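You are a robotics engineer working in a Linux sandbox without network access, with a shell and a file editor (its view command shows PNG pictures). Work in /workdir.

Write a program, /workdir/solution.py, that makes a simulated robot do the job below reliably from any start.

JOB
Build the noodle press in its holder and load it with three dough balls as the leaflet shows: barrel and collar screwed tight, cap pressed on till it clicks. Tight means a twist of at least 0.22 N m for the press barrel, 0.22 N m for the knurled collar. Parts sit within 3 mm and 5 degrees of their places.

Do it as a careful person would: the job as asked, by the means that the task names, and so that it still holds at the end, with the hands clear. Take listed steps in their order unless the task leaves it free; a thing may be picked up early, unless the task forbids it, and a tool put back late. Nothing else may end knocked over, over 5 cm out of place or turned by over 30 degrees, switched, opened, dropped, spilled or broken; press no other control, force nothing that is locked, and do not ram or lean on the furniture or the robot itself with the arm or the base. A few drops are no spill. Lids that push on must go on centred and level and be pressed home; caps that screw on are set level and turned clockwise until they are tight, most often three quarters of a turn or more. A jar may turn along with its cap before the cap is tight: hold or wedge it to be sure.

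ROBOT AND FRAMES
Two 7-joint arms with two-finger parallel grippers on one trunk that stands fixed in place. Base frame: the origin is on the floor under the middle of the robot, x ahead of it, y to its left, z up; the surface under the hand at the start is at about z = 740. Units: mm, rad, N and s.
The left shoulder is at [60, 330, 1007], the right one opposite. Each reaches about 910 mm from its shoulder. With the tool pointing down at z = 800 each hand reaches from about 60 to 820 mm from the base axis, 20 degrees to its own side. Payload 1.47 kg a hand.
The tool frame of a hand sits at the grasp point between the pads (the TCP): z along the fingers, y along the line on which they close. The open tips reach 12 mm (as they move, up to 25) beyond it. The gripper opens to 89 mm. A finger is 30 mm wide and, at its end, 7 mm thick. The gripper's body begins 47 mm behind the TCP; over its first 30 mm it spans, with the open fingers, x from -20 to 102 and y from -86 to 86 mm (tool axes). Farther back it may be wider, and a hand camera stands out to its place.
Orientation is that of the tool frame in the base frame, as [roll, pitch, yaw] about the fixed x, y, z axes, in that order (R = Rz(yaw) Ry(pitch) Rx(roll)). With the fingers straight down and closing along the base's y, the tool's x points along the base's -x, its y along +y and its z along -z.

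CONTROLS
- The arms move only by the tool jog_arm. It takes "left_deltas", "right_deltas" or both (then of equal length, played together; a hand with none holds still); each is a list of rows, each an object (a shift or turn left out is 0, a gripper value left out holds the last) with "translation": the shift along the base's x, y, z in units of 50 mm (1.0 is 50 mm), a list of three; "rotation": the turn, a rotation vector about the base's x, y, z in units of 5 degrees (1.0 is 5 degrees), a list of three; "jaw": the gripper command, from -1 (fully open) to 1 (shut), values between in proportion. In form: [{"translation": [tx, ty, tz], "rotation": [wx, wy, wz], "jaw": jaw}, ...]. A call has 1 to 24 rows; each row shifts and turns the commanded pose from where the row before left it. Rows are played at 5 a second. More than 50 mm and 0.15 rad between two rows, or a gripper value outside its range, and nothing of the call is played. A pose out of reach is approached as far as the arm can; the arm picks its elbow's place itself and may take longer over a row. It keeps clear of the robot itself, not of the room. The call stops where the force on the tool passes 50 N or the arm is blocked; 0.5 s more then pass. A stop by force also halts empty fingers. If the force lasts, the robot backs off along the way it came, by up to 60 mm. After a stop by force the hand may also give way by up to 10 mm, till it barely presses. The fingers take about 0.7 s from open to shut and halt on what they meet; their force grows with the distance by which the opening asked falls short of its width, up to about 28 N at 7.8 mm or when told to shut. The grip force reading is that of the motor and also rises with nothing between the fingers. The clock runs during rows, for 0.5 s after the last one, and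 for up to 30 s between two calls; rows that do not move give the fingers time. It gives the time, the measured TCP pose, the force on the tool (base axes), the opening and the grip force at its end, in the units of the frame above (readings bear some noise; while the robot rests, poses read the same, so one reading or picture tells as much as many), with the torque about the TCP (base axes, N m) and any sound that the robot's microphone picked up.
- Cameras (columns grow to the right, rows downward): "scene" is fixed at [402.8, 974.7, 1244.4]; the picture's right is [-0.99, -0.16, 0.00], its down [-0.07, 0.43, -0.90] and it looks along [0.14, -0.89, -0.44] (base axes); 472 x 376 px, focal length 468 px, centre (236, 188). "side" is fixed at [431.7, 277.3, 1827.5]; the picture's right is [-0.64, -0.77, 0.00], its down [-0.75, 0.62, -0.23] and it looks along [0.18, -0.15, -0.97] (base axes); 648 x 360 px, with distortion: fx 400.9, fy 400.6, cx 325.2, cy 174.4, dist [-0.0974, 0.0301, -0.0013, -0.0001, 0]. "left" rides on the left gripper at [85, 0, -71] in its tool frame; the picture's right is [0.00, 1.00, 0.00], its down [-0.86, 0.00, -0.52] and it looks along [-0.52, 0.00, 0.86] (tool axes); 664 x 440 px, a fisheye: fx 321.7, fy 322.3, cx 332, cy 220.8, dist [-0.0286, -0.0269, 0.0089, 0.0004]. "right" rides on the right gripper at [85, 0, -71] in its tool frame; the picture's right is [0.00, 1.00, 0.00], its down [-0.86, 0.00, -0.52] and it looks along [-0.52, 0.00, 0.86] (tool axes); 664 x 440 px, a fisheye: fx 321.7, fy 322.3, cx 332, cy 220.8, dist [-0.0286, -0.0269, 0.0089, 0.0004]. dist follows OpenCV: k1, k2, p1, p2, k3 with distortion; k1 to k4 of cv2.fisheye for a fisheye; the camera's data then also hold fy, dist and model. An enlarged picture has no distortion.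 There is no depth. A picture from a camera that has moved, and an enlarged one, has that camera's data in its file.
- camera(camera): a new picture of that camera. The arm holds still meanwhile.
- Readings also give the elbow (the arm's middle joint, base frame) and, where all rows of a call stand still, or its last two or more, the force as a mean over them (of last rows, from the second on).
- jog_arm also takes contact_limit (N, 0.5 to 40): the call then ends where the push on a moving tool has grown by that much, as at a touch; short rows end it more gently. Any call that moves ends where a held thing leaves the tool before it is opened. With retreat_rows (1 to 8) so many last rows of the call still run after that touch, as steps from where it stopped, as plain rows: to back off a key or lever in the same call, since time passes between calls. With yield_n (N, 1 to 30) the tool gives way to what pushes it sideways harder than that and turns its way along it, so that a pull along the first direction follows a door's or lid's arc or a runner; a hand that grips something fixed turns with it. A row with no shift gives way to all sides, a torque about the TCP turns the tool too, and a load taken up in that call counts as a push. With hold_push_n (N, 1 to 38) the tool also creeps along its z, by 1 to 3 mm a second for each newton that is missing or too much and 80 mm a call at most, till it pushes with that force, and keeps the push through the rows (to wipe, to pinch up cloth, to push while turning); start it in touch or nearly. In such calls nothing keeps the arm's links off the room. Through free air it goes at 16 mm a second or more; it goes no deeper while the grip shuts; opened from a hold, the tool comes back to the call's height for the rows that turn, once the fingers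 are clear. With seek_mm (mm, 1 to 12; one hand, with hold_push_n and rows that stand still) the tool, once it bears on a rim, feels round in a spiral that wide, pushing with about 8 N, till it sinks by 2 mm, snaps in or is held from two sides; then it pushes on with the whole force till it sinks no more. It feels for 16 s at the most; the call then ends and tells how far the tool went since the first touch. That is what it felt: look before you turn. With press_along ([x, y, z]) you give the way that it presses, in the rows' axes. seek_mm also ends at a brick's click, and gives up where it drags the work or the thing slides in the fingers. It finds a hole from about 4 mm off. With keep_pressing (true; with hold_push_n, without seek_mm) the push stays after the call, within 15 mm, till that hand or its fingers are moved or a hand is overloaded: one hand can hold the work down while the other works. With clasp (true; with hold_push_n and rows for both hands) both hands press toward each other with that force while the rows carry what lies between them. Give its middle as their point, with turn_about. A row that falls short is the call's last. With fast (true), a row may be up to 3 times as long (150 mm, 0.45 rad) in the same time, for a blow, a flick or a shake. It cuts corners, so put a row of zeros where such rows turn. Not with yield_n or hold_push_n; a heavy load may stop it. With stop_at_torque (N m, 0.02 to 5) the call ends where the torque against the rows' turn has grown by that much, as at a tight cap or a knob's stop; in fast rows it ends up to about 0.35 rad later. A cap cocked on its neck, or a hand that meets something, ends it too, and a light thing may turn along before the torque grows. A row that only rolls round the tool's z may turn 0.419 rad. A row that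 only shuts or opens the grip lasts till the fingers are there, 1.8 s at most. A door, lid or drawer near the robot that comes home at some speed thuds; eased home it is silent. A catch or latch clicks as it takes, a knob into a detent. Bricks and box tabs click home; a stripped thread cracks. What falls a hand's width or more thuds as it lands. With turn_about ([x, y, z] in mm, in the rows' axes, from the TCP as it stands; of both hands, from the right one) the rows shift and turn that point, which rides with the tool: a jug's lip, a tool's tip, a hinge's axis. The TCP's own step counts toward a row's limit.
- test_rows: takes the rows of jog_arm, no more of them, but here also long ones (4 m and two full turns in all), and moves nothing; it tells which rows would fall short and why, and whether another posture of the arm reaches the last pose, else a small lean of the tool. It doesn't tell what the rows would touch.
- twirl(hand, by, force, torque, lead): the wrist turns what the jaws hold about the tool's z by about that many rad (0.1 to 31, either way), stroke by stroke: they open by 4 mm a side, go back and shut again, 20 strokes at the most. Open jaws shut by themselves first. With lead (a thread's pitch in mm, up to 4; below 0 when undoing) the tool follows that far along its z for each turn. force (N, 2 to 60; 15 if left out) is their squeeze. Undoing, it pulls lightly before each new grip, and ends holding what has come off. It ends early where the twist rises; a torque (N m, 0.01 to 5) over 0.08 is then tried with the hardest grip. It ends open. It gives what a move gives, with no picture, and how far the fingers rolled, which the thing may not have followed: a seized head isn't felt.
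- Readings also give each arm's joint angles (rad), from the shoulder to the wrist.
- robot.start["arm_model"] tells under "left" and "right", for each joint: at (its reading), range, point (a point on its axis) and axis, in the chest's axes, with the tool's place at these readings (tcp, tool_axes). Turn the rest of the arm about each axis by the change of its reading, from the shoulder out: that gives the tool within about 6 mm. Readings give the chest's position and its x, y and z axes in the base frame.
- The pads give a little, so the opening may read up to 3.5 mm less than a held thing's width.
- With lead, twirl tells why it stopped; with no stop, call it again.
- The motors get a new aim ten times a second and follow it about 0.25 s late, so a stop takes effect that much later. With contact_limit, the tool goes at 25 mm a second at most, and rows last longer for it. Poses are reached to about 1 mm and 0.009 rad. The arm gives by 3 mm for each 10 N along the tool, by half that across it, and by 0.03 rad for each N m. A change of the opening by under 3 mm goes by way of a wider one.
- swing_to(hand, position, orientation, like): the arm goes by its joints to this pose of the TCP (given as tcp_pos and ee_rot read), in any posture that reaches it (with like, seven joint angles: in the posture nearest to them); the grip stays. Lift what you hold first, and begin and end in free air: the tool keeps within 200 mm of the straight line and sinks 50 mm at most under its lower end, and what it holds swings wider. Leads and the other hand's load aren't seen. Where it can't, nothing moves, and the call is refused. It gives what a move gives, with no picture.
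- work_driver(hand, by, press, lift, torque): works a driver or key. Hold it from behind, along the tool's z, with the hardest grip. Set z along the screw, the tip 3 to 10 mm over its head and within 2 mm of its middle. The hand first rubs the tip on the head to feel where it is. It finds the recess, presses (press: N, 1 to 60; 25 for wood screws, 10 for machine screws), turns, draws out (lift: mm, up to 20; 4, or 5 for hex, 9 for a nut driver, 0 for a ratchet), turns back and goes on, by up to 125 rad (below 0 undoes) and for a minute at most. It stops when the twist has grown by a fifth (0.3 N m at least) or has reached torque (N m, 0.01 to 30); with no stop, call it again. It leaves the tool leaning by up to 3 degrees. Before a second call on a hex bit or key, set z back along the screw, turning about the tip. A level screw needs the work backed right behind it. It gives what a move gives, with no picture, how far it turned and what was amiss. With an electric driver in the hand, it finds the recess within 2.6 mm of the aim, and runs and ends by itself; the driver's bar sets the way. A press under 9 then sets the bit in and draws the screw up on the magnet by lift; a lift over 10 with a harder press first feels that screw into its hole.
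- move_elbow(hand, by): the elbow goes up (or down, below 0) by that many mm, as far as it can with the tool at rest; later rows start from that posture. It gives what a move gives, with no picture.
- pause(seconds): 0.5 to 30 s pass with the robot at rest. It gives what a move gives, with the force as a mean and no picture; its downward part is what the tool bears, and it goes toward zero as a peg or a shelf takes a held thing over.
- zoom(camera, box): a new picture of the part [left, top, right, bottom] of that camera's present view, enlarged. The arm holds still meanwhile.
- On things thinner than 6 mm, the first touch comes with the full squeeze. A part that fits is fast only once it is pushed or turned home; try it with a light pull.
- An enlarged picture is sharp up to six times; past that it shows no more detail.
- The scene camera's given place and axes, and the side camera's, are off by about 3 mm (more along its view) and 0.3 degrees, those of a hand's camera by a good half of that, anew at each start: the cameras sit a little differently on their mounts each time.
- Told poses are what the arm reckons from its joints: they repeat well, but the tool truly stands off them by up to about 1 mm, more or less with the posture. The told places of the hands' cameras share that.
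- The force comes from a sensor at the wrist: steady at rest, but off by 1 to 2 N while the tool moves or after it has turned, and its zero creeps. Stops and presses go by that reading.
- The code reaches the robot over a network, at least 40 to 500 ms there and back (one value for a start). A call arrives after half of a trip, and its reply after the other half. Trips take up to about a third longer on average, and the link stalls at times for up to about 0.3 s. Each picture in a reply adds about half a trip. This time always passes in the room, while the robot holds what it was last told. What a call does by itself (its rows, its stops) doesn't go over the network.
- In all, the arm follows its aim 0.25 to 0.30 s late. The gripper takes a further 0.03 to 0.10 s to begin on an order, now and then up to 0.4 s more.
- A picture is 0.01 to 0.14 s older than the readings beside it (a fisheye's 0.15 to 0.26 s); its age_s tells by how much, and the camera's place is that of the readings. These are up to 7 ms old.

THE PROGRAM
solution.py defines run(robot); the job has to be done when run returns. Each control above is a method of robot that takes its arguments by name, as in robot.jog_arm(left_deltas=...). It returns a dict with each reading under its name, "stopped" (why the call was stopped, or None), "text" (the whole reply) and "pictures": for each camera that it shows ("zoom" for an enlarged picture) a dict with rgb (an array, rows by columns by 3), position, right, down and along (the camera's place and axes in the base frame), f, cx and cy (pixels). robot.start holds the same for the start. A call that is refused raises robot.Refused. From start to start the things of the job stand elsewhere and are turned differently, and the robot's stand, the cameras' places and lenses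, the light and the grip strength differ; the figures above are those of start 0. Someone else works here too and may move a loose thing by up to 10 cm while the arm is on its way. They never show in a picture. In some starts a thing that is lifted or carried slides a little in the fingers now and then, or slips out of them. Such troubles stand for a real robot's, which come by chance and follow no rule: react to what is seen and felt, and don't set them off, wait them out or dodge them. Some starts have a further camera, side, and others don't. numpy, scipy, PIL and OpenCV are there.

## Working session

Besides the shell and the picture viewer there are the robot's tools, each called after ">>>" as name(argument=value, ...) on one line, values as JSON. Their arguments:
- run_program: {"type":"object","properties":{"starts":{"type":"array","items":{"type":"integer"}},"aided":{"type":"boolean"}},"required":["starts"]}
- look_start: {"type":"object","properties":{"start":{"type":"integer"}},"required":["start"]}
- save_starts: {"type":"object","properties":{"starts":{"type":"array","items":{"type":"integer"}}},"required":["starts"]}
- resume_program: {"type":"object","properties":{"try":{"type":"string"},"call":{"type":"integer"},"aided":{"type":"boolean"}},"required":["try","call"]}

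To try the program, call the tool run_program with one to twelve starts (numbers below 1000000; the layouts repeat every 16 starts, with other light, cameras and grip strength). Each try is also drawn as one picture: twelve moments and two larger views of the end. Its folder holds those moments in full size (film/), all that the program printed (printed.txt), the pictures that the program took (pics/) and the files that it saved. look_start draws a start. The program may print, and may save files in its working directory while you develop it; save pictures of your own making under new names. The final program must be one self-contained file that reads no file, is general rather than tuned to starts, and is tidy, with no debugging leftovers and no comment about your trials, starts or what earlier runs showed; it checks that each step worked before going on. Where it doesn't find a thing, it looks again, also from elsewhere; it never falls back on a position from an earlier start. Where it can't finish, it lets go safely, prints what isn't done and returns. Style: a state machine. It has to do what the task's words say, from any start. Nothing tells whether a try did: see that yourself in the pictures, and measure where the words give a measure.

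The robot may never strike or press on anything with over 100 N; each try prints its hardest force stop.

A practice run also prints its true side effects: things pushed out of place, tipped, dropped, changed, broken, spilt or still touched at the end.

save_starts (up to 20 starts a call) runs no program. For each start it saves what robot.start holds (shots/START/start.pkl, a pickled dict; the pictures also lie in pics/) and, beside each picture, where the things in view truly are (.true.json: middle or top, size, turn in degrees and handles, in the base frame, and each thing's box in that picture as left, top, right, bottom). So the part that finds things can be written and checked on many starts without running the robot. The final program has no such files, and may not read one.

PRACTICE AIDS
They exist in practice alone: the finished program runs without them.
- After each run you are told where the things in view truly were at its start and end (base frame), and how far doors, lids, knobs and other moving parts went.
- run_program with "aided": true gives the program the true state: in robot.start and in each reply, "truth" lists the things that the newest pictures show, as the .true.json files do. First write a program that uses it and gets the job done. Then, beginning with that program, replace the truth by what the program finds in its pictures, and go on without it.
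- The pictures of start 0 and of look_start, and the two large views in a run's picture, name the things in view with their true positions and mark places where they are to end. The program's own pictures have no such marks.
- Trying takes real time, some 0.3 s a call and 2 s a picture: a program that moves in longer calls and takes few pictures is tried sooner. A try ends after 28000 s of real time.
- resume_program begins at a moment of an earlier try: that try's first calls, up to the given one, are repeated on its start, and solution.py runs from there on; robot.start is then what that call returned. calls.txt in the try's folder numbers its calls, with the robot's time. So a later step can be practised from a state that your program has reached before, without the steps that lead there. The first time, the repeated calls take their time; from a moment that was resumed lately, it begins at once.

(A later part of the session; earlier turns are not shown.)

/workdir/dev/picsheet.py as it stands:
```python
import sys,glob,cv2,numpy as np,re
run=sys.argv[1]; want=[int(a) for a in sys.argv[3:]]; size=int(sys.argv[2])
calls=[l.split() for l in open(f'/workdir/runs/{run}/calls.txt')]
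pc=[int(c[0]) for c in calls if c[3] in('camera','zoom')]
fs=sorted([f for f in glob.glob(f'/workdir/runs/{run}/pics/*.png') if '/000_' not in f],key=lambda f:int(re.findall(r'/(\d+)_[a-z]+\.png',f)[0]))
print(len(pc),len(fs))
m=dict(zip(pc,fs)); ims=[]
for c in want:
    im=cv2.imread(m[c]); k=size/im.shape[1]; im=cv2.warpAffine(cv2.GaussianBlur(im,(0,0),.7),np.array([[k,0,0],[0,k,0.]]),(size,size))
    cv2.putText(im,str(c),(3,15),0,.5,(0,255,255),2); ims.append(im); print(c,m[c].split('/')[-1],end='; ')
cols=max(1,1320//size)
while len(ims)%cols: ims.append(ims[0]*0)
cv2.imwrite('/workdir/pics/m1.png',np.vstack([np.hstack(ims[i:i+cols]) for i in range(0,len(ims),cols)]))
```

```bash
cd /workdir; cat runs/065_start113/pics/278_right.json; echo; cat runs/065_start113/pics/266_zoom.json; echo; sed -n 1,260p dev/p5_plan.py
```

```text
{"position": [538.6, 79.3, 980.5], "right": [0.966, -0.2587, -0.003], "down": [-0.2199, -0.8272, 0.5171], "along": [-0.1364, -0.4989, -0.8559], "f": 321.7, "cx": 332.0, "cy": 220.8, "fy": 322.3, "dist": [-0.0286, -0.0269, 0.0089, 0.0004], "model": "fisheye", "age_s": 0.235}
{"position": [433.4, 131.0, 1004.3], "right": [0.9661, -0.2582, -0.0052], "down": [-0.2185, -0.8279, 0.5165], "along": [-0.1376, -0.4979, -0.8563], "f": 977.7, "cx": 335.4, "cy": 455.4, "age_s": 0.224}
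# ------------------------------------------------------------------------------------------- parts

@dataclass(frozen=True)
class Part:
    """A part and its place. Mouth, seat and ledge are heights above the foot of its host."""
    name: str
    shape: Shape
    width: float                # between the fingers
    tips: float                 # how far above its foot the finger tips end, if the table lets them
    steepest: float             # how far the hand may lean while it holds the part
    host: str                   # what it goes in or on
    mouth: float                # where its foot meets the host
    seat: float                 # where its foot ends up
    ledge: float = 0.0          # how far down the fingers can follow it
    drop: float = 0.0           # how far it may fall from the fingers into its seat
    thread: float = 0.0         # how much of the way it is screwed
    clicks: bool = False
    squeeze: float = OPEN       # how much narrower than the part the fingers are told to be


PARTS = [
    Part('die ring', RING, 48, 23, 60, 'holder', 26, 14, ledge=25, drop=5),
    Part('die', DIE, 39, 6, 30, 'die ring', 35, 28, ledge=36, drop=5.5),
    Part('seal', SEAL, 57, -1.5, 15, 'die ring', 35, 20, ledge=20, drop=5),
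    Part('barrel', BARREL, 56, 68, 60, 'die ring', 35, 25, thread=9),
    Part('yoke', YOKE, 72, 1.5, 30, 'barrel', 127, 92),
    Part('collar', COLLAR, 58, 2, 45, 'barrel', 127, 110, ledge=110.5, thread=9),
    *(Part(f'dough ball {n + 1}', BALL, 28, 5, 45, 'barrel', 127, 17 + 26 * n, ledge=128, drop=125 - 26 * n, squeeze=6)
      for n in range(3)),
    Part('peg', PEG, 36, 44, 60, 'barrel', 127, 97, ledge=128, drop=8),
    Part('bar', BAR, 52, 1.5, 30, 'peg', 105, 75),
    Part('cap', CAP, 26, 3, 60, 'peg', 105, 91, ledge=92, clicks=True),
]
PART_NAMED = {part.name: part for part in PARTS}
ABOVE_MOUTH = 12.0
LIFT = 30.0
LOW_THINGS = 10.5               # the height of the rails and boards on the table
PITCH = 3.0                     # of both threads
TIGHT = 0.35                    # N m
DRAG = 1.5                      # how far the yoke turns along as the collar gets tight
HEAVIEST = 6.0                  # N; no part weighs as much


@dataclass
class Grasp:
    tool: Pose                  # in the frame of the part
    width: float
    cost: float
    fits_press: bool            # whether the part can go onto the press like this
    period: int                 # the turn about the part's axis after which the grasp is the same; 0 for any turn


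def grasp_of(part, pitch=0.0, along=0.0, roll=0.0, beyond=8.0):
    """A grasp leaning by pitch about the closing line, with the middle of the finger tips beyond the part's axis.

    Long parts may be taken along a handle, also leaning sideways by roll.
    """
    width = 31 if along else part.width
    height = part.tips + np.abs(np.sin(np.radians([pitch, roll]))) @ (15 - beyond, width / 2 + 6)
    orientation = turn(roll * X) @ DOWN @ turn(pitch * Y)
    tips = np.array([beyond * np.sign(-pitch), 0, tip(width)])
    cost = (abs(pitch) / 22) ** 1.5 + abs(roll) / 4 + abs(along) / 60 + (8 - beyond) / 20
    return Grasp(Pose(along * X + height * Z - orientation @ tips, orientation), width, cost,
                 not along and abs(pitch) <= (0 if part.thread else 30), 180 * (part.shape in CROSS_PIECES))


def way_down(load):
    """How a held part is put on the table: on its side if its head slants away from the hand, else on end."""
    hanging = DOWN @ load.R
    axis = hanging[:, 2]
    return turn(swing(axis, axis * (X + Y if -0.93 < axis[2] < 0.1 else Z))) @ hanging


@lru_cache(maxsize=None)
def grasps(part, upside_down):
    """The grasps in which a part can also be put down again, the cheapest first."""
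    by_flats = upside_down and part.shape is RING
    end = replace(part, width=56, tips=14) if by_flats else part
    pitches = spread(part.steepest, 15)
    found = [grasp_of(end, pitch) for pitch in pitches]
    if part.shape in CROSS_PIECES:
        found += [grasp_of(end, *way) for way in itertools.product(pitches, (-92, 92), spread(18, 6))]
    elif part.tips < LOW_THINGS < part.shape.height:
        found.append(replace(grasp_of(replace(end, tips=LOW_THINGS + 0.3)), cost=55 / part.shape.height))
    if part.shape in (PEG, CAP):
        found += [grasp_of(end, pitch, beyond=-2) for pitch in (-30, 30)]
    if upside_down:
        flip = upended(part.shape) * Pose(R=turn(90 * Z))
        found = [replace(grasp, tool=flip * grasp.tool, fits_press=False, period=60 * by_flats)
                 for grasp in found if grasp.tool.tilt < 151]
    elif part.shape in TOPPLING:
        found += [replace(grasp, tool=backed(grasp.tool, -7), fits_press=False)
                  for grasp in (grasp_of(end, -90), grasp_of(end, 90))]
    found = [grasp for grasp in found
             if lowest(resting(part.shape, way_down(grasp.tool.inverse())) * grasp.tool, grasp.width) > TABLE - 2]
    return sorted(found, key=lambda grasp: grasp.cost)


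def spins(period):
    return [Pose(R=turn(angle * Z)) for angle in range(0, 360, period or 15)]


def seat_of(part, bodies):
    """Where a part belongs, on its host as that stands now."""
    host = bodies[part.host].pose
    return Pose(host.outward(part.seat * Z), turn(swing(Z, host.axis)) @ bodies['holder'].pose.R)


def off_axis(point, bodies):
    """How far a point is from the axis of the press."""
    return norm((point - bodies['holder'].pose.p)[:2])


def in_place(part, pose, bodies):
    """Whether a part that is seen in that pose is done with. No camera can tell that of one that must be fastened."""
    aside, tilt = (10, 10) if part.shape in (PEG, BAR, CAP) else (7, 4.5)
    above = pose.p[2] - seat_of(part, bodies).p[2]
    return off_axis(pose.p, bodies) < aside and -5 < above < 6 and pose.tilt < tilt and not (part.thread or part.clicks)


def fall(part, load):
    """How far above its seat a held part is when the fingers come down to the ledge."""
    return part.ledge - part.seat - lowest(load.pose.inverse(), part.width)


def well_held(part, load):
    """Whether a part can go onto the press the way it sits in the fingers."""
    in_line = norm(load.pose.inverse().p[:2]) < 3.5 and load.pose.tilt > 177.5
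    return fall(part, load) <= part.drop and (in_line or not part.thread)


# ---------------------------------------------------------------------------------------- planning

def segment_distance(points, a, b):
    share = np.clip((points - a) @ (b - a) / norm(b - a) ** 2, 0, 1)
    return norm(points - a - share[:, None] * (b - a))


def clear_of_table(tool, opening):
    return tool.shifted(max(0, TABLE + 0.7 - lowest(tool, opening)) * Z)


def backed(tool, by):
    return tool.shifted(-by * tool.axis)


def standoff(tool, opening, body):
    """The tool drawn back from a grasp till its camera sees all of the body."""
    return backed(tool, tip(opening) + 45 - tool.inward(body.hull)[:, 2].min())


class Burden:
    """All the room that a load may take up. A piece that is held by a handle may pivot in the fingers and droop."""

    def __init__(self, load):
        self.lever = load.middle - PADS
        self.by_handle = abs(self.lever[0]) > 50
        droops = np.linspace(0, min(48, angle_between(self.lever, Z) - 26), 6) if self.by_handle else [0]
        hinge = unit(np.cross(self.lever, Z))
        self.bodies = [Body(load.shape, load.pose.turned(droop * hinge, PADS)) for droop in droops]

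    def distance(self, points, beyond):
        return np.min([body.distance(points, beyond) for body in self.bodies], axis=0)


class Space:
    """The room in which one arm may move while the tool of the other is at the pose `idle`."""

    def __init__(self, arm, bodies, idle):
        self.arm, self.cloud = arm, np.concatenate([idle.outward(HAND_ROOM), *(body.hull for body in bodies)])

    def clearance(self, tool, opening, load=None, fingers=True):
        """The gap between the arm with its load and the nearest thing; gaps over 30 count as 30."""
        local = tool.inward(self.cloud)
        boxes = hand_boxes(round(opening))[0 if fingers else 4:, :, None]
        near = local[(np.abs(local - (25, 0, -60)) < 120).all(1)]
        gaps = [norm(np.maximum(0, np.maximum(boxes[:, 0] - near, near - boxes[:, 1])))]
        joints = self.arm.bones(tool)
        high = self.cloud[self.cloud[:, 2] > min(joint[2] for joint in joints) - 80]
        gaps += [segment_distance(high, a, b) - 50 for a, b in itertools.pairwise(joints)]
        if load:
            gaps.append(load.distance(local, 30))
        return min(gap.min(initial=30) for gap in gaps)

    def strain(self, *tools):
        """What it costs the arm to take these poses; infinite if it can't."""
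        twist = self.arm.twist(self.arm.stance_of(tools[0]))
        steep = max(0, 150 - tools[0].tilt)
        if steep > 36 or not 20 + steep <= twist <= 315 - steep or not all(map(self.arm.reaches, tools)):
            return math.inf
        stretch = max(norm(self.arm.wrist(tool) - self.arm.shoulder) for tool in tools)
        outward = max(0, tools[0].axis[:2] @ unit((tools[0].p - self.arm.shoulder)[:2]) - 0.5)
        return max(0, stretch - ARM_LONGEST + 25) / 40 + abs(twist - 150) / 600 + 5 * outward

    def path_cost(self, stances, opening, load):
        cost = sum(norm(b[:3] - a[:3]) for a, b in itertools.pairwise(stances))
        for tool in map(pose_at, steps_along(stances, 15, 8)):
            gap = self.clearance(tool, opening, load) if self.arm.reaches(tool) else 0
            if gap < 2:
                return math.inf
            cost += 0.3 * (30 - gap) ** 2
        return cost

    def cheapest(self, paths, opening, load):
        return min(((self.path_cost(path, opening, load), path) for path in paths), key=lambda way: way[0])

    def drawn_in(self, stance, by):
        return stance + np.pad(by * unit((self.arm.shoulder - stance[:3])[:2]), (0, 4))

    def ways_up(self, stance, height, load):
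        """Paths that rise from a stance, perhaps first backing out and perhaps drawing the arm in."""
        tool = pose_at(stance)
        firsts = [stance, stance - np.pad(70 * unit(tool.axis[:2].round(1)), (0, 4)), self.drawn_in(stance, 70)]
        if load and load.by_handle:
            firsts += [stance + by * np.pad(0.7 * Z - unit(tool.R @ load.lever), (0, 3)) for by in (140, 280)]
        for first, pull in itertools.product(firsts, (0, 50, 130)):
            top = self.drawn_in(first, pull)
            top[2] = max(top[2], height)
            yield [stance, first, top]

    def route(self, start, goal, floor, opening, load=None):
        """Stances from start to goal: up till the hand and its load are above the floor, across, and down."""
        hang = max(stance[2] - lowest(pose_at(stance), opening, load) for stance in (start, goal))
        load = load and Burden(load)
        if norm(goal - start) < 70 and self.path_cost([start, goal], opening, load) < 1000:
            return [goal]
        best_cost, best = math.inf, None
        for height in floor + hang + np.arange(0, 400, 45):
            if 2 * height - start[2] - goal[2] + norm((goal - start)[:2]) > best_cost:
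                break
            up_cost, up = self.cheapest(self.ways_up(start, height, load), opening, load)
            down_cost, down = self.cheapest(self.ways_up(goal, height, load), opening, load)
            ways = ([up[-1], self.drawn_in((up[-1] + down[-1]) / 2, by), down[-1]] for by in (0, 120, 240, -120))
            cost, across = self.cheapest(ways, opening, load)
            if up_cost + cost + down_cost < best_cost:
                best_cost, best = up_cost + cost + down_cost, up + across + down[::-1]
        if best is None:
            raise Trouble(f'the {self.arm.name} arm has no free way')
        return [b for a, b in itertools.pairwise(best) if norm(b - a) > 0.01]


def closeness(gap):
    return math.inf if gap < 3 else max(0, 20 - gap) ** 2 / 80


@dataclass
class Pick:
    cost: float
    tool: Pose = None
    opening: float = OPEN


@dataclass
class Place:
    cost: float
    tool: Pose = None
    hover: Pose = None          # where the hand waits before it goes there


@dataclass
```

>>> run_program(starts=[116,117,118,119,120,121,122,123,124,125,126,127])

```text
start 116: the program ran to its end; ended at 1507 s after 610 calls; force stops 0; side effects: none; picture: runs/066_start116/film.png
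truly, at the start (base frame, mm): six-sided die ring middle [423.0, 229.0, 757.0], turned 78.0 degrees; seven-hole die middle [509.0, 292.0, 747.0], turned 159.0 degrees; rubber seal middle [641.0, 358.0, 748.0], turned 91.0 degrees; dark handle yoke middle [764.0, 310.0, 749.0], turned -91.0 degrees; stiff dough ball middle [540.0, -281.0, 754.0], turned -26.0 degrees; stiff dough ball middle [487.0, 32.0, 754.0], turned -16.0 degrees; stiff dough ball middle [732.0, -71.0, 754.0], turned 52.0 degrees; plunger peg middle [527.0, 88.0, 792.0], turned 178.0 degrees; pale plunger bar middle [798.0, -155.0, 748.0], turned -88.0 degrees; press barrel middle [672.0, 248.0, 803.0], turned 117.0 degrees; knurled collar middle [688.0, -246.0, 747.0], turned 105.0 degrees; plunger cap middle [725.0, 88.0, 750.0], turned 37.0 degrees
truly, at the end (base frame, mm): six-sided die ring middle [645.0, 70.0, 771.0], turned 92.0 degrees; seven-hole die middle [645.0, 70.0, 789.0], turned 151.0 degrees; rubber seal middle [645.0, 70.0, 776.0], turned -41.0 degrees; dark handle yoke middle [645.0, 70.0, 880.0], turned -91.0 degrees; stiff dough ball middle [640.0, 71.0, 862.0], turned -89.0 degrees; stiff dough ball middle [650.0, 71.0, 836.0], turned -90.0 degrees; stiff dough ball middle [641.0, 69.0, 810.0], turned 157.0 degrees; plunger peg middle [647.0, 71.0, 928.0], turned -93.0 degrees; pale plunger bar middle [649.0, 72.0, 959.0], turned -90.0 degrees; press barrel middle [645.0, 70.0, 842.0], turned 125.0 degrees; knurled collar middle [645.0, 70.0, 896.0], turned -159.0 degrees; plunger cap middle [650.0, 72.0, 978.0], turned -153.0 degrees
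die: the left arm stopped on its way: stopped in row 9 (left hand): the held thing left the tool; the commanded pose is now the measured one
cap: the left arm stopped on its way: stopped in row 17 (left hand): the held thing left the tool; the commanded pose is now the measured one
cap: it is not where it was put down
The press is built and loaded.

start 117: the program ran to its end; ended at 1068 s after 414 calls; force stops 0; side effects: none; picture: runs/066_start117/film.png
truly, at the start (base frame, mm): six-sided die ring middle [473.0, 233.0, 757.0], turned -69.0 degrees; seven-hole die middle [461.0, 123.0, 747.0], turned 59.0 degrees; rubber seal middle [632.0, 270.0, 749.0], turned 75.0 degrees; dark handle yoke middle [735.0, 204.0, 749.0], turned -93.0 degrees; stiff dough ball middle [521.0, -266.0, 762.0], turned 48.0 degrees; stiff dough ball middle [592.0, -173.0, 754.0], turned -79.0 degrees; stiff dough ball middle [672.0, -318.0, 754.0], turned 88.0 degrees; plunger peg middle [525.0, -28.0, 792.0], turned 146.0 degrees; pale plunger bar middle [738.0, -185.0, 748.0], turned -87.0 degrees; press barrel middle [576.0, 121.0, 803.0], turned -129.0 degrees; knurled collar middle [426.0, -27.0, 747.0], turned 38.0 degrees; plunger cap middle [589.0, -353.0, 750.0], turned 113.0 degrees
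truly, at the end (base frame, mm): six-sided die ring middle [595.0, -30.0, 771.0], turned 151.0 degrees; seven-hole die middle [595.0, -30.0, 789.0], turned 151.0 degrees; rubber seal middle [595.0, -29.0, 776.0], turned -150.0 degrees; dark handle yoke middle [595.0, -30.0, 880.0], turned -89.0 degrees; stiff dough ball middle [599.0, -32.0, 810.0], turned 35.0 degrees; stiff dough ball middle [599.0, -32.0, 862.0], turned 118.0 degrees; stiff dough ball middle [591.0, -27.0, 836.0], turned -83.0 degrees; plunger peg middle [593.0, -29.0, 928.0], turned 101.0 degrees; pale plunger bar middle [592.0, -28.0, 959.0], turned -90.0 degrees; press barrel middle [595.0, -30.0, 842.0], turned -167.0 degrees; knurled collar middle [595.0, -30.0, 896.0], turned -28.0 degrees; plunger cap middle [591.0, -28.0, 978.0], turned 157.0 degrees
yoke: it has slid in the fingers
cap: it is not properly between the fingers, which are 18 mm apart
The press is built and loaded.

start 118: the program ran to its end; ended at 1116 s after 491 calls; force stops 0; side effects: none; picture: runs/066_start118/film.png
truly, at the start (base frame, mm): six-sided die ring middle [536.0, 211.0, 757.0], turned 171.0 degrees; seven-hole die middle [454.0, 368.0, 747.0], turned 46.0 degrees; rubber seal middle [625.0, 366.0, 742.0], turned 89.0 degrees; dark handle yoke middle [787.0, 358.0, 749.0], turned -92.0 degrees; stiff dough ball middle [707.0, 278.0, 754.0], turned 23.0 degrees; stiff dough ball middle [680.0, -244.0, 754.0], turned 137.0 degrees; stiff dough ball middle [522.0, -6.0, 754.0], turned -61.0 degrees; plunger peg middle [685.0, -156.0, 792.0], turned 61.0 degrees; pale plunger bar middle [792.0, -32.0, 748.0], turned 80.0 degrees; press barrel middle [628.0, 282.0, 803.0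], turned -75.0 degrees; knurled collar middle [436.0, -104.0, 747.0], turned 156.0 degrees; plunger cap middle [673.0, -50.0, 750.0], turned 7.0 degrees
truly, at the end (base frame, mm): six-sided die ring middle [645.0, 120.0, 771.0], turned -151.0 degrees; seven-hole die middle [645.0, 121.0, 789.0], turned 89.0 degrees; rubber seal middle [645.0, 121.0, 776.0], turned 11.0 degrees; dark handle yoke middle [646.0, 120.0, 880.0], turned -90.0 degrees; stiff dough ball middle [648.0, 124.0, 810.0], turned 68.0 degrees; stiff dough ball middle [641.0, 117.0, 836.0], turned -88.0 degrees; stiff dough ball middle [649.0, 123.0, 862.0], turned -22.0 degrees; plunger peg middle [643.0, 119.0, 928.0], turned 61.0 degrees; pale plunger bar middle [642.0, 119.0, 959.0], turned -90.0 degrees; press barrel middle [645.0, 120.0, 842.0], turned -100.0 degrees; knurled collar middle [645.0, 120.0, 896.0], turned -125.0 degrees; plunger cap middle [641.0, 118.0, 978.0], turned 52.0 degrees
bar: the fingers met something on the way down
The press is built and loaded.

start 119: the program ran to its end; ended at 1025 s after 424 calls; force stops 0; side effects: none; picture: runs/066_start119/film.png
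truly, at the start (base frame, mm): six-sided die ring middle [360.0, 261.0, 757.0], turned -122.0 degrees; seven-hole die middle [538.0, 302.0, 747.0], turned -98.0 degrees; rubber seal middle [588.0, 402.0, 749.0], turned 90.0 degrees; dark handle yoke middle [723.0, 233.0, 749.0], turned 88.0 degrees; stiff dough ball middle [441.0, -72.0, 754.0], turned 90.0 degrees; stiff dough ball middle [384.0, -212.0, 754.0], turned -37.0 degrees; stiff dough ball middle [526.0, 148.0, 754.0], turned -40.0 degrees; plunger peg middle [592.0, -210.0, 792.0], turned 120.0 degrees; pale plunger bar middle [688.0, -104.0, 748.0], turned -93.0 degrees; press barrel middle [626.0, 286.0, 803.0], turned -118.0 degrees; knurled collar middle [595.0, -60.0, 747.0], turned -111.0 degrees; plunger cap middle [464.0, 195.0, 750.0], turned -164.0 degrees
truly, at the end (base frame, mm): six-sided die ring middle [595.0, 120.0, 771.0], turned -150.0 degrees; seven-hole die middle [595.0, 120.0, 789.0], turned -90.0 degrees; rubber seal middle [595.0, 120.0, 776.0], turned 47.0 degrees; dark handle yoke middle [595.0, 119.0, 880.0], turned 91.0 degrees; stiff dough ball middle [591.0, 119.0, 836.0], turned 81.0 degrees; stiff dough ball middle [599.0, 122.0, 862.0], turned 7.0 degrees; stiff dough ball middle [600.0, 118.0, 810.0], turned 62.0 degrees; plunger peg middle [594.0, 118.0, 928.0], turned 120.0 degrees; pale plunger bar middle [593.0, 117.0, 959.0], turned -91.0 degrees; press barrel middle [595.0, 120.0, 842.0], turned -69.0 degrees; knurled collar middle [595.0, 120.0, 896.0], turned -94.0 degrees; plunger cap middle [592.0, 117.0, 978.0], turned -149.0 degrees; purple lined steaming tray middle [580.0, -395.0, 765.0], turned -96.0 degrees
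yoke: it has slid in the fingers
The press is built and loaded.

start 120: the program ran to its end; ended at 1197 s after 478 calls; force stops 0; side effects: none; picture: runs/066_start120/film.png
truly, at the start (base frame, mm): six-sided die ring middle [550.0, 242.0, 757.0], turned 115.0 degrees; seven-hole die middle [451.0, 365.0, 747.0], turned -150.0 degrees; rubber seal middle [604.0, 449.0, 742.0], turned 67.0 degrees; dark handle yoke middle [782.0, 373.0, 749.0], turned -93.0 degrees; stiff dough ball middle [679.0, -53.0, 754.0], turned 143.0 degrees; stiff dough ball middle [413.0, 99.0, 754.0], turned -177.0 degrees; stiff dough ball middle [528.0, 146.0, 754.0], turned -103.0 degrees; plunger peg middle [671.0, 39.0, 792.0], turned 179.0 degrees; pale plunger bar middle [782.0, -8.0, 748.0], turned -90.0 degrees; press barrel middle [684.0, 340.0, 803.0], turned -108.0 degrees; knurled collar middle [447.0, 192.0, 747.0], turned -75.0 degrees; plunger cap middle [687.0, -130.0, 750.0], turned 108.0 degrees; purple lined steaming tray middle [630.0, -345.0, 765.0], turned -96.0 degrees
truly, at the end (base frame, mm): six-sided die ring middle [645.0, 170.0, 771.0], turned 31.0 degrees; seven-hole die middle [645.0, 170.0, 789.0], turned -89.0 degrees; rubber seal middle [645.0, 170.0, 776.0], turned 37.0 degrees; dark handle yoke middle [646.0, 170.0, 880.0], turned -89.0 degrees; stiff dough ball middle [643.0, 166.0, 810.0], turned 121.0 degrees; stiff dough ball middle [648.0, 174.0, 836.0], turned 117.0 degrees; stiff dough ball middle [642.0, 166.0, 862.0], turned -31.0 degrees; plunger peg middle [646.0, 172.0, 928.0], turned -165.0 degrees; pale plunger bar middle [647.0, 174.0, 959.0], turned -90.0 degrees; press barrel middle [645.0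, 170.0, 842.0], turned -131.0 degrees; knurled collar middle [645.0, 170.0, 896.0], turned -71.0 degrees; plunger cap middle [648.0, 175.0, 978.0], turned 96.0 degrees
die ring: the left arm stopped on its way: stopped in row 8 (left hand): the held thing left the tool; the commanded pose is now the measured one
bar: the right arm stopped on its way: stopped in row 8 (right hand): the held thing left the tool; the commanded pose is now the measured one
The press is built and loaded.

start 121: the program ran to its end; ended at 1083 s after 448 calls; force stops 0; side effects: none; picture: runs/066_start121/film.png
truly, at the start (base frame, mm): six-sided die ring middle [558.0, 246.0, 757.0], turned -140.0 degrees; seven-hole die middle [617.0, 506.0, 747.0], turned -76.0 degrees; rubber seal middle [699.0, 430.0, 748.0], turned 75.0 degrees; dark handle yoke middle [837.0, 358.0, 749.0], turned -85.0 degrees; stiff dough ball middle [664.0, -10.0, 754.0], turned 119.0 degrees; stiff dough ball middle [583.0, 74.0, 754.0], turned 136.0 degrees; stiff dough ball middle [520.0, -121.0, 754.0], turned -27.0 degrees; plunger peg middle [563.0, -57.0, 792.0], turned -132.0 degrees; pale plunger bar middle [821.0, -82.0, 748.0], turned 79.0 degrees; press barrel middle [688.0, 306.0, 803.0], turned 75.0 degrees; knurled collar middle [489.0, 35.0, 747.0], turned -162.0 degrees; plunger cap middle [453.0, -195.0, 750.0], turned -141.0 degrees
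truly, at the end (base frame, mm): six-sided die ring middle [695.0, 120.0, 771.0], turned -88.0 degrees; seven-hole die middle [695.0, 120.0, 789.0], turned -29.0 degrees; rubber seal middle [695.0, 119.0, 776.0], turned -87.0 degrees; dark handle yoke middle [695.0, 120.0, 880.0], turned -89.0 degrees; stiff dough ball middle [692.0, 124.0, 810.0], turned 165.0 degrees; stiff dough ball middle [693.0, 124.0, 862.0], turned 174.0 degrees; stiff dough ball middle [698.0, 116.0, 836.0], turned 12.0 degrees; plunger peg middle [696.0, 118.0, 928.0], turned -88.0 degrees; pale plunger bar middle [698.0, 117.0, 959.0], turned 90.0 degrees; press barrel middle [695.0, 120.0, 842.0], turned 52.0 degrees; knurled collar middle [695.0, 120.0, 896.0], turned 157.0 degrees; plunger cap middle [698.0, 116.0, 978.0], turned -111.0 degrees
die ring: it is not properly between the fingers, which are 40 mm apart
The press is built and loaded.

start 122: the program ran to its end; ended at 1015 s after 406 calls; force stops 0; side effects: none; picture: runs/066_start122/film.png
truly, at the start (base frame, mm): six-sided die ring middle [483.0, 177.0, 757.0], turned 10.0 degrees; seven-hole die middle [543.0, 303.0, 747.0], turned 56.0 degrees; rubber seal middle [624.0, 283.0, 752.0], turned 97.0 degrees; dark handle yoke middle [743.0, 198.0, 749.0], turned -93.0 degrees; stiff dough ball middle [334.0, -218.0, 754.0], turned 97.0 degrees; stiff dough ball middle [531.0, -156.0, 762.0], turned 72.0 degrees; stiff dough ball middle [618.0, -195.0, 754.0], turned 159.0 degrees; plunger peg middle [464.0, -169.0, 792.0], turned -76.0 degrees; pale plunger bar middle [738.0, -182.0, 748.0], turned 91.0 degrees; press barrel middle [630.0, 140.0, 803.0], turned 39.0 degrees; knurled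 collar middle [449.0, -19.0, 747.0], turned 144.0 degrees; plunger cap middle [581.0, -104.0, 750.0], turned -66.0 degrees
truly, at the end (base frame, mm): six-sided die ring middle [595.0, 20.0, 771.0], turned -30.0 degrees; seven-hole die middle [595.0, 20.0, 789.0], turned 91.0 degrees; rubber seal middle [594.0, 20.0, 776.0], turned -161.0 degrees; dark handle yoke middle [595.0, 20.0, 880.0], turned -91.0 degrees; stiff dough ball middle [599.0, 22.0, 862.0], turned 107.0 degrees; stiff dough ball middle [599.0, 22.0, 810.0], turned 129.0 degrees; stiff dough ball middle [590.0, 18.0, 836.0], turned -87.0 degrees; plunger peg middle [593.0, 19.0, 928.0], turned 0.0 degrees; pale plunger bar middle [591.0, 19.0, 959.0], turned 90.0 degrees; press barrel middle [595.0, 20.0, 842.0], turned 0.0 degrees; knurled collar middle [595.0, 20.0, 896.0], turned -122.0 degrees; plunger cap middle [590.0, 18.0, 978.0], turned -83.0 degrees; purple lined steaming tray middle [580.0, -495.0, 765.0], turned -96.0 degrees
The press is built and loaded.

start 123: the program ran to its end; ended at 1070 s after 436 calls; force stops 0; side effects: none; picture: runs/066_start123/film.png
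truly, at the start (base frame, mm): six-sided die ring middle [403.0, 126.0, 757.0], turned -87.0 degrees; seven-hole die middle [520.0, 351.0, 747.0], turned -158.0 degrees; rubber seal middle [611.0, 247.0, 742.0], turned 78.0 degrees; dark handle yoke middle [731.0, 273.0, 749.0], turned -94.0 degrees; stiff dough ball middle [368.0, -20.0, 754.0], turned -63.0 degrees; stiff dough ball middle [608.0, -266.0, 754.0], turned -35.0 degrees; stiff dough ball middle [514.0, -300.0, 754.0], turned 44.0 degrees; plunger peg middle [494.0, 69.0, 792.0], turned -19.0 degrees; pale plunger bar middle [713.0, -83.0, 748.0], turned -94.0 degrees; press barrel middle [428.0, 212.0, 803.0], turned 108.0 degrees; knurled collar middle [621.0, -142.0, 747.0], turned 72.0 degrees; plunger cap middle [628.0, -27.0, 750.0], turned 172.0 degrees
truly, at the end (base frame, mm): six-sided die ring middle [595.0, 70.0, 771.0], turned -90.0 degrees; seven-hole die middle [595.0, 70.0, 789.0], turned -151.0 degrees; rubber seal middle [595.0, 70.0, 776.0], turned 167.0 degrees; dark handle yoke middle [595.0, 69.0, 880.0], turned -91.0 degrees; stiff dough ball middle [596.0, 74.0, 862.0], turned -23.0 degrees; stiff dough ball middle [596.0, 74.0, 810.0], turned 24.0 degrees; stiff dough ball middle [594.0, 65.0, 836.0], turned -19.0 degrees; plunger peg middle [595.0, 68.0, 928.0], turned 57.0 degrees; pale plunger bar middle [595.0, 67.0, 959.0], turned -90.0 degrees; press barrel middle [595.0, 70.0, 842.0], turned 68.0 degrees; knurled collar middle [595.0, 70.0, 896.0], turned -92.0 degrees; plunger cap middle [595.0, 66.0, 978.0], turned -36.0 degrees; purple lined steaming tray middle [580.0, -445.0, 765.0], turned -96.0 degrees
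yoke: it has slid in the fingers
bar: the right arm stopped on its way: stopped in row 23 (right hand): the held thing left the tool; the commanded pose is now the measured one
The press is built and loaded.

start 124: the program ran to its end; ended at 1001 s after 407 calls; force stops 0; side effects: none; picture: runs/066_start124/film.png
truly, at the start (base frame, mm): six-sided die ring middle [430.0, 173.0, 757.0], turned -123.0 degrees; seven-hole die middle [471.0, -15.0, 747.0], turned 89.0 degrees; rubber seal middle [530.0, 147.0, 742.0], turned 113.0 degrees; dark handle yoke middle [717.0, 155.0, 749.0], turned -90.0 degrees; stiff dough ball middle [499.0, -376.0, 754.0], turned 19.0 degrees; stiff dough ball middle [535.0, 70.0, 754.0], turned 171.0 degrees; stiff dough ball middle [479.0, -70.0, 754.0], turned 155.0 degrees; plunger peg middle [587.0, -281.0, 792.0], turned 117.0 degrees; pale plunger bar middle [727.0, -186.0, 748.0], turned 81.0 degrees; press barrel middle [493.0, 302.0, 803.0], turned 124.0 degrees; knurled collar middle [400.0, -211.0, 747.0], turned 12.0 degrees; plunger cap middle [611.0, -213.0, 750.0], turned -168.0 degrees
truly, at the end (base frame, mm): six-sided die ring middle [595.0, -30.0, 771.0], turned -148.0 degrees; seven-hole die middle [595.0, -30.0, 789.0], turned 91.0 degrees; rubber seal middle [596.0, -30.0, 776.0], turned 56.0 degrees; dark handle yoke middle [595.0, -31.0, 880.0], turned -91.0 degrees; stiff dough ball middle [597.0, -26.0, 862.0], turned -10.0 degrees; stiff dough ball middle [597.0, -26.0, 810.0], turned 144.0 degrees; stiff dough ball middle [593.0, -34.0, 836.0], turned 177.0 degrees; plunger peg middle [594.0, -32.0, 928.0], turned 146.0 degrees; pale plunger bar middle [593.0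, -33.0, 959.0], turned 88.0 degrees; press barrel middle [595.0, -30.0, 842.0], turned 69.0 degrees; knurled collar middle [595.0, -30.0, 896.0], turned -32.0 degrees; plunger cap middle [593.0, -34.0, 978.0], turned -4.0 degrees
The press is built and loaded.

start 125: the program ran to its end; ended at 960 s after 404 calls; force stops 0; side effects: none; picture: runs/066_start125/film.png
truly, at the start (base frame, mm): six-sided die ring middle [533.0, 371.0, 757.0], turned -23.0 degrees; seven-hole die middle [673.0, 465.0, 747.0], turned 3.0 degrees; rubber seal middle [618.0, 350.0, 749.0], turned 90.0 degrees; dark handle yoke middle [726.0, 266.0, 749.0], turned -89.0 degrees; stiff dough ball middle [382.0, -90.0, 754.0], turned 40.0 degrees; stiff dough ball middle [565.0, -90.0, 754.0], turned 111.0 degrees; stiff dough ball middle [383.0, 2.0, 754.0], turned 149.0 degrees; plunger peg middle [632.0, -151.0, 792.0], turned -6.0 degrees; pale plunger bar middle [734.0, -64.0, 748.0], turned -94.0 degrees; press barrel middle [370.0, 77.0, 803.0], turned -63.0 degrees; knurled collar middle [461.0, 153.0, 747.0], turned -65.0 degrees; plunger cap middle [625.0, -42.0, 750.0], turned -97.0 degrees
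truly, at the end (base frame, mm): six-sided die ring middle [595.0, 120.0, 771.0], turned -30.0 degrees; seven-hole die middle [595.0, 120.0, 789.0], turned -30.0 degrees; rubber seal middle [595.0, 120.0, 776.0], turned 165.0 degrees; dark handle yoke middle [595.0, 119.0, 880.0], turned -89.0 degrees; stiff dough ball middle [598.0, 117.0, 836.0], turned 55.0 degrees; stiff dough ball middle [591.0, 123.0, 810.0], turned 141.0 degrees; stiff dough ball middle [591.0, 123.0, 862.0], turned -163.0 degrees; plunger peg middle [596.0, 118.0, 928.0], turned 9.0 degrees; pale plunger bar middle [598.0, 117.0, 959.0], turned -91.0 degrees; press barrel middle [595.0, 120.0, 842.0], turned -73.0 degrees; knurled collar middle [595.0, 120.0, 896.0], turned 43.0 degrees; plunger cap middle [598.0, 116.0, 978.0], turned -22.0 degrees; purple lined steaming tray middle [580.0, -395.0, 765.0], turned -96.0 degrees
die: it is not properly between the fingers, which are 31 mm apart
The press is built and loaded.

start 126: the program ran to its end; ended at 1070 s after 488 calls; force stops 0; side effects: none; picture: runs/066_start126/film.png
truly, at the start (base frame, mm): six-sided die ring middle [374.0, 114.0, 757.0], turned 1.0 degrees; seven-hole die middle [614.0, 147.0, 747.0], turned 28.0 degrees; rubber seal middle [597.0, 282.0, 742.0], turned 80.0 degrees; dark handle yoke middle [772.0, 180.0, 749.0], turned -95.0 degrees; stiff dough ball middle [719.0, -116.0, 754.0], turned -10.0 degrees; stiff dough ball middle [442.0, -268.0, 754.0], turned -22.0 degrees; stiff dough ball middle [527.0, 14.0, 754.0], turned 31.0 degrees; plunger peg middle [664.0, -251.0, 792.0], turned 61.0 degrees; pale plunger bar middle [818.0, -193.0, 748.0], turned 92.0 degrees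; press barrel middle [507.0, 225.0, 803.0], turned -70.0 degrees; knurled collar middle [463.0, -102.0, 747.0], turned -150.0 degrees; plunger cap middle [599.0, -377.0, 750.0], turned -167.0 degrees
truly, at the end (base frame, mm): six-sided die ring middle [645.0, -30.0, 771.0], turned -29.0 degrees; seven-hole die middle [645.0, -30.0, 789.0], turned 92.0 degrees; rubber seal middle [645.0, -29.0, 776.0], turned 6.0 degrees; dark handle yoke middle [645.0, -30.0, 880.0], turned -89.0 degrees; stiff dough ball middle [647.0, -34.0, 810.0], turned -37.0 degrees; stiff dough ball middle [647.0, -34.0, 862.0], turned -31.0 degrees; stiff dough ball middle [643.0, -26.0, 836.0], turned -49.0 degrees; plunger peg middle [644.0, -28.0, 928.0], turned 62.0 degrees; pale plunger bar middle [643.0, -27.0, 959.0], turned 91.0 degrees; press barrel middle [645.0, -30.0, 842.0], turned -100.0 degrees; knurled collar middle [645.0, -30.0, 896.0], turned -99.0 degrees; plunger cap middle [642.0, -26.0, 978.0], turned -46.0 degrees
barrel: the left arm stopped on its way: stopped in row 12 (left hand): the held thing left the tool; the commanded pose is now the measured one
yoke: the left arm stopped as it drew back: stopped in row 6 (left hand): the held thing left the tool; the commanded pose is now the measured one
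The press is built and loaded.

start 127: the program ran to its end; ended at 967 s after 386 calls; force stops 0; side effects: none; picture: runs/066_start127/film.png
truly, at the start (base frame, mm): six-sided die ring middle [454.0, 160.0, 757.0], turned -7.0 degrees; seven-hole die middle [529.0, 388.0, 747.0], turned 154.0 degrees; rubber seal middle [534.0, 264.0, 742.0], turned 77.0 degrees; dark handle yoke middle [737.0, 193.0, 749.0], turned -90.0 degrees; stiff dough ball middle [498.0, 41.0, 754.0], turned 180.0 degrees; stiff dough ball middle [624.0, -201.0, 754.0], turned 153.0 degrees; stiff dough ball middle [594.0, -148.0, 754.0], turned 11.0 degrees; plunger peg middle [462.0, -134.0, 792.0], turned -19.0 degrees; pale plunger bar middle [743.0, -148.0, 748.0], turned -91.0 degrees; press barrel middle [571.0, 174.0, 803.0], turned -132.0 degrees; knurled collar middle [410.0, 0.0, 747.0], turned 2.0 degrees; plunger cap middle [653.0, -253.0, 750.0], turned 30.0 degrees
truly, at the end (base frame, mm): six-sided die ring middle [595.0, 21.0, 771.0], turned -30.0 degrees; seven-hole die middle [595.0, 20.0, 789.0], turned -150.0 degrees; rubber seal middle [595.0, 20.0, 776.0], turned 60.0 degrees; dark handle yoke middle [595.0, 20.0, 880.0], turned -90.0 degrees; stiff dough ball middle [599.0, 21.0, 862.0], turned 118.0 degrees; stiff dough ball middle [590.0, 19.0, 836.0], turned -101.0 degrees; stiff dough ball middle [599.0, 22.0, 810.0], turned 12.0 degrees; plunger peg middle [593.0, 21.0, 928.0], turned -4.0 degrees; pale plunger bar middle [591.0, 21.0, 959.0], turned -90.0 degrees; press barrel middle [595.0, 21.0, 842.0], turned -156.0 degrees; knurled collar middle [595.0, 21.0, 896.0], turned -9.0 degrees; plunger cap middle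 [590.0, 21.0, 978.0], turned 149.0 degrees; purple lined steaming tray middle [580.0, -495.0, 765.0], turned -96.0 degrees
yoke: it has slid in the fingers
The press is built and loaded.
```

```bash
cd /workdir; for r in 066_start127 066_start119 066_start117; do echo $r; awk '{print $1":"substr($4,1,3)}' runs/$r/calls.txt | awk '/twi/{t=1} t' | head -75 | tr '\n' ' '; echo; done; sed -n 292,312p dev/p6_job.py; cat dev/resume.sh; cat dev/dbg.py
```

```text
066_start127
148:twi 149:twi 150:twi 151:twi 152:jog 153:jog 154:jog 155:jog 156:jog 157:jog 158:swi 159:jog 160:zoo 161:jog 162:jog 163:jog 164:jog 165:jog 166:jog 167:jog 168:jog 169:jog 170:jog 171:jog 172:jog 173:jog 174:jog 175:zoo 176:jog 177:jog 178:jog 179:zoo 180:jog 181:jog 182:jog 183:jog 184:jog 185:jog 186:jog 187:jog 188:jog 189:jog 190:zoo 191:zoo 192:jog 193:jog 194:jog 195:jog 196:jog 197:zoo 198:jog 199:jog 200:zoo 201:zoo 202:jog 203:jog 204:jog 205:jog 206:jog 207:jog 208:jog 209:jog 210:jog 211:jog 212:zoo 213:zoo 214:jog 215:jog 216:jog 217:zoo 218:jog 219:jog 220:jog 221:jog 222:jog 
066_start119
172:twi 173:twi 174:twi 175:twi 176:jog 177:jog 178:jog 179:jog 180:jog 181:jog 182:zoo 183:jog 184:jog 185:jog 186:jog 187:jog 188:jog 189:jog 190:jog 191:jog 192:jog 193:zoo 194:jog 195:jog 196:jog 197:jog 198:jog 199:zoo 200:jog 201:jog 202:jog 203:zoo 204:jog 205:jog 206:jog 207:jog 208:jog 209:jog 210:jog 211:jog 212:jog 213:jog 214:zoo 215:zoo 216:jog 217:jog 218:jog 219:jog 220:jog 221:jog 222:zoo 223:jog 224:jog 225:zoo 226:zoo 227:jog 228:jog 229:jog 230:jog 231:jog 232:jog 233:jog 234:jog 235:jog 236:zoo 237:zoo 238:jog 239:jog 240:zoo 241:jog 242:jog 243:jog 244:jog 245:jog 246:jog 
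066_start117
152:twi 153:twi 154:twi 155:twi 156:jog 157:jog 158:jog 159:jog 160:jog 161:jog 162:jog 163:zoo 164:jog 165:jog 166:jog 167:jog 168:jog 169:jog 170:jog 171:jog 172:jog 173:jog 174:jog 175:jog 176:jog 177:jog 178:zoo 179:jog 180:jog 181:jog 182:zoo 183:jog 184:jog 185:jog 186:jog 187:jog 188:jog 189:jog 190:jog 191:jog 192:jog 193:zoo 194:zoo 195:jog 196:jog 197:jog 198:zoo 199:jog 200:jog 201:zoo 202:jog 203:jog 204:zoo 205:jog 206:zoo 207:zoo 208:jog 209:jog 210:jog 211:jog 212:jog 213:jog 214:zoo 215:jog 216:jog 217:jog 218:jog 219:jog 220:zoo 221:zoo 222:jog 223:jog 224:zoo 225:jog 226:jog 

    def sight_load(self):
        """Measures how the part sits in the fingers; tells whether it still sits much as it did."""
        tool, shape, others = self.arm.pose, self.load.shape, list(self.bodies.values())
        pose = tool * self.load.pose
        near = self.load.hull[norm(self.load.hull[:, :2]) < 90]
        view = self.arm.zoom(tool.outward(near[near[:, 2] > -10]), 12)
        firm = refine(view, shape, pose, (3, 3, 2, 1, 1, 3 if shape.period else 0.01), others, pose.R)
        poses = [pose.turned(pitch * tool.R[:, 1], tool.outward(PADS)) for pitch in sorted(spread(24, 3), key=abs)]
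        poses += yawed(shape, pose, 8)[1::2]
        slid = fit_freely(view, shape, poses, lattice(spread(10, 1), [0], spread(14, 2)) @ tool.R.T, others)
        sighting = slid if slid.edges > firm.edges + 0.05 else firm
        sunk = (pose.p - sighting.pose.p) @ pose.axis
        before = self.load.hull
        if sighting.edges > 0.5:
            self.load = Body(shape, tool.inverse() * sighting.pose.shifted(sunk * pose.axis * (abs(sunk) < 3)))
        return norm(self.load.hull - before).max() < 7

    def sight_seated(self, skew=12):
        """Measures where the part sits on the press, turned by up to that angle; None if it isn't seen there."""
        part, seat = self.part, seat_of(self.part, self.bodies)
#!/bin/sh
# resume.sh RUN CALL
cd /workdir/dev; ./build.sh dbg.py $3; python3 -c "print('_RESUME=',repr(open('/workdir/runs/$1/s$2.pkl','rb').read()))" >> ../solution.py


# ---- dev only
import pickle, time, traceback, os
np.set_printoptions(precision=1,suppress=True,linewidth=200,floatmode='fixed')
_out=open('out.txt','w'); _ims=[]; _J=[None]; _depth=[0]; _calls=[0]
def P(*a): print(*a,file=_out,flush=True)
_NAME={id(v):k for k,v in list(globals().items()) if isinstance(v,Shape)}
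_TN={'RING':'six-sided die ring','DIE':'seven-hole die','SEAL':'rubber seal','YOKE':'dark handle yoke','BALL':'stiff dough ball','PEG':'plunger peg','BAR':'pale plunger bar','BARREL':'press barrel','COLLAR':'knurled collar','CAP':'plunger cap'}
_truth=[[]]
def _overlay(view,body,others,text,size=300):
    uv=view.project(body.pose.outward(visible_edges(view,body,others)[0])); im=np.ascontiguousarray(view.rgb)
    if len(uv)>3: c=(uv.min(0)+uv.max(0))/2; h=(uv.max(0)-uv.min(0)).max()/2*1.3+4
    else: c=view.size/2; h=view.size[0]/2
    k=size/(2*h); o=c-h
    im=cv2.warpAffine(im,np.array([[k,0,-k*o[0]],[0,k,-k*o[1]]]),(size,size))
    for u in uv[::2]: cv2.circle(im,tuple(np.round((u-o)*k*16).astype(int).tolist()),10,(0,255,255),-1,cv2.LINE_AA,4)
    cv2.putText(im,text,(3,13),0,0.42,(0,0,0),3); cv2.putText(im,text,(3,13),0,0.42,(255,255,0),1)
    return im
def _flat(x):
    if isinstance(x,Pose): return ('Pose',x.p,x.R)
    if isinstance(x,Body): return ('Body',_NAME[id(x.shape)],x.pose.p,x.pose.R)
    return [_flat(y) for y in x] if isinstance(x,(list,tuple)) else x
def _wrap(name):
    f=globals()[name]
    def g(view,shape,*a,**k):
        _depth[0]+=1
        try: s=f(view,shape,*a,**k)
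        finally: _depth[0]-=1
        if not _depth[0]:
            b=Body(shape,s.pose); n=_NAME[id(shape)]
            ts=[t for t in _truth[0] if t['name']==_TN.get(n)]; tt=''
            if ts:
                t=min(ts,key=lambda t:norm(t['centre']-b.middle)); tt=f"err {b.middle-t['centre']} true tilt {t['tilt']} yaw {t['yaw']}"
            P(f'     #{len(_ims)} {name} {n} {b.middle} tilt {s.pose.tilt:.1f} yaw {s.pose.yaw:.1f} e {s.edges:.2f} c {s.colour:.2f}',tt)
            pickle.dump((name,n,cv2.imencode('.jpg',view.rgb,[1,97,cv2.IMWRITE_JPEG_SAMPLING_FACTOR,cv2.IMWRITE_JPEG_SAMPLING_FACTOR_444])[1],cv2.imencode('.png',view.uncovered)[1],_flat([view.pose,view.focal,view.centre,view.fisheye,view.wood]),_flat(a),k,_flat(s.pose),ts),open('f%03d.pkl'%len(_ims),'wb'))
            _ims.append(1); cv2.imwrite('f%03d.jpg'%(len(_ims)-1),_overlay(view,b,a[2] if len(a)>2 else (),f'{len(_ims)-1} {name} {n} {s.edges:.2f}')[...,::-1])
        return s
    globals()[name]=g
_fp=fit_peg
def fit_peg_(view,shape,seat,_,others): return _fp(view,seat,others)
for _n in ('fit_loose','fit_level','fit_freely','refine','fit_peg_'): _wrap(_n)
def fit_peg(view,seat,others): return fit_peg_(view,PEG,seat,0,others)
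class _Robot:
    def __init__(s,r): s.r=r; s.start=r.start; s.Refused=r.Refused; s.t=0
    def __getattr__(s,n):
        def f(**k):
            _calls[0]+=1; r=getattr(s.r,n)(**k)
            if n in('camera','zoom'): _truth[0]=r.get('truth') or []
            if 't' in r and n not in('camera','zoom','test_rows'):
                s.t=r['t']; h=k.get('hand') or ('left' if 'left_deltas' in k else 'right')
                o={a:b for a,b in k.items() if 'deltas' not in a and a not in('hand','press_along','turn_about')}
                ex=[l[:170] for l in r['text'].split('\n') if not l.startswith(('left_','right_','chest','t:')) and 'allow a turn' not in l and 'stops so far' not in l]
                ex=['touch' if 'changed by as much' in l else l for l in ex]
                if ex or set(o)-{'contact_limit'}: P('    ',_calls[0],n,o,r[h+'_tcp_pos'],'F',r[h+'_contact_force'],'w',r[h+'_opening'],*ex)
            return r
        return f
def _state(name):
    f=getattr(Job,name)
    def g(self):
        P(f'[{_calls[0]} t={self.robot.t:.0f} cpu={time.process_time():.0f}] {name} {self.part.name}',*(['q',self.arm.name[0],self.arm.read('joint angles')[:3]] if name in('pick','insert','accept','survey') else []))
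        if name=='choose' or name=='recover':
            pickle.dump(dict(bodies={k:(_NAME[id(b.shape)],b.pose.p,b.pose.R) for k,b in self.bodies.items()},bare=np.packbits(self.planner.bare>.5),built=self.built,part=PARTS.index(self.part),arm=self.arm.name,arms=[(a.wood,a.lens_error,a.sag) for a in self.arms],state=name),open(f's{_calls[0]}.pkl','wb'))
        try: return f(self)
        except Trouble as e: P('  TROUBLE',e); raise
        finally:
            p=self.plan
            if name=='approach' and p and p.arm: P(f'     plan {p.arm.name} cost {p.cost:.1f} grasp {p.grasp.cost:.1f} lean {180-p.grasp.tool.tilt:.0f} twist {p.arm.twist(p.arm.stance_of(p.pick.tool)):.0f} open {p.pick.opening}','aside' if p.aside else '')
            if name=='pick': P('     weight',self.arm.read('contact_force'),'grip',self.arm.read('gripper_force'))
            if name=='calibrate': P('     lens',[a.lens_error for a in self.arms])
            if name=='carry' and self.load: P('     load',self.load.pose.p,'w',self.arm.opening,'twist %.0f'%self.arm.twist(self.arm.stance))
    setattr(Job,name,g)
_feel=Arm.feel_below
def _f(self):
    r=_feel(self); P(f'     FEEL {self.name} {r-TABLE:.1f} sag {self.sag:.1f}'); return r
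Arm.feel_below=_f
_gauge=Job.gauge
def _g(self,view,body,others):
    _depth[0]+=1; s=self.arm.sag
    try: r=_gauge(self,view,body,others)
    finally: _depth[0]-=1
    if r: P(f'     GAUGE {self.arm.name} {_NAME[id(body.shape)]} {s:.1f} -> {self.arm.sag:.1f}')
    return r
Job.gauge=_g
_states=list(Job.__dict__); _states=[n for n in _states[_states.index('start'):] if not n.startswith('_')]
for _n in _states: _state(_n)
def run(robot):
    r=_Robot(robot)
    if robot.start.get('t',1)>0: r.start=robot.pause(seconds=0.5)
    j=Job(r)
    if robot.start.get('t',1)>0:
        s=pickle.loads(_RESUME)
        j.bodies={k:Body(globals()[n],Pose(p,R)) for k,(n,p,R) in s['bodies'].items()}; j.ground[1]=2e-5; _b=np.unpackbits(s['bare']); _w=GROUND.shape[1]; _n=len(_b)//_w; j.ground[0][-_n:]=2e-5*_b[:_n*_w].reshape(_n,_w)
        j.built=s['built']; j.surveyed=True; j.part=PARTS[s['part']]; j.arm=j.arms[s['arm']=='right']
        for a,v in zip(j.arms,s['arms']): a.wood,a.lens_error,a.sag=(*v,0.)[:3]
        j.start=getattr(j,s['state'])
    try: j.run()
    except Exception: P(traceback.format_exc()); print(traceback.format_exc()[-600:])
```

```bash
cd /workdir/dev; python picsheet.py 066_start127 330 179 190 191 197 200 201 212 213; cp ../pics/m1.png ../pics/a.png; python picsheet.py 066_start119 330 214 215 222 225; cp ../pics/m1.png ../pics/b.png; python -c "
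import cv2,numpy as np
cv2.imwrite('/workdir/pics/m1.png',np.vstack([cv2.imread('/workdir/pics/%s.png'%n) for n in 'ab']))"; sed -n 186,213p ../runs/066_start127/calls.txt | tr '\n' ';'
```

```text
89 89
179 216_zoom.png; 190 228_zoom.png; 191 229_zoom.png; 197 236_zoom.png; 200 239_zoom.png; 201 240_zoom.png; 212 252_zoom.png; 213 253_zoom.png; 107 107
214 255_zoom.png; 215 256_zoom.png; 222 263_zoom.png; 225 266_zoom.png; 186 475.2 s jog_arm;187 476.4 s jog_arm;188 478.5 s jog_arm;189 483.5 s jog_arm;190 483.8 s zoom;191 484.7 s zoom;192 489.8 s jog_arm;193 491.1 s jog_arm;194 492.2 s jog_arm;195 493.2 s jog_arm;196 495.9 s jog_arm;197 496.2 s zoom;198 500.7 s jog_arm;199 503.0 s jog_arm;200 503.4 s zoom;201 504.5 s zoom;202 509.4 s jog_arm;203 510.7 s jog_arm;204 511.7 s jog_arm;205 512.8 s jog_arm;206 513.8 s jog_arm;207 519.5 s jog_arm;208 521.2 s jog_arm;209 522.7 s jog_arm;210 526.5 s jog_arm;211 527.9 s jog_arm;212 528.2 s zoom;213 529.1 s zoom;
```

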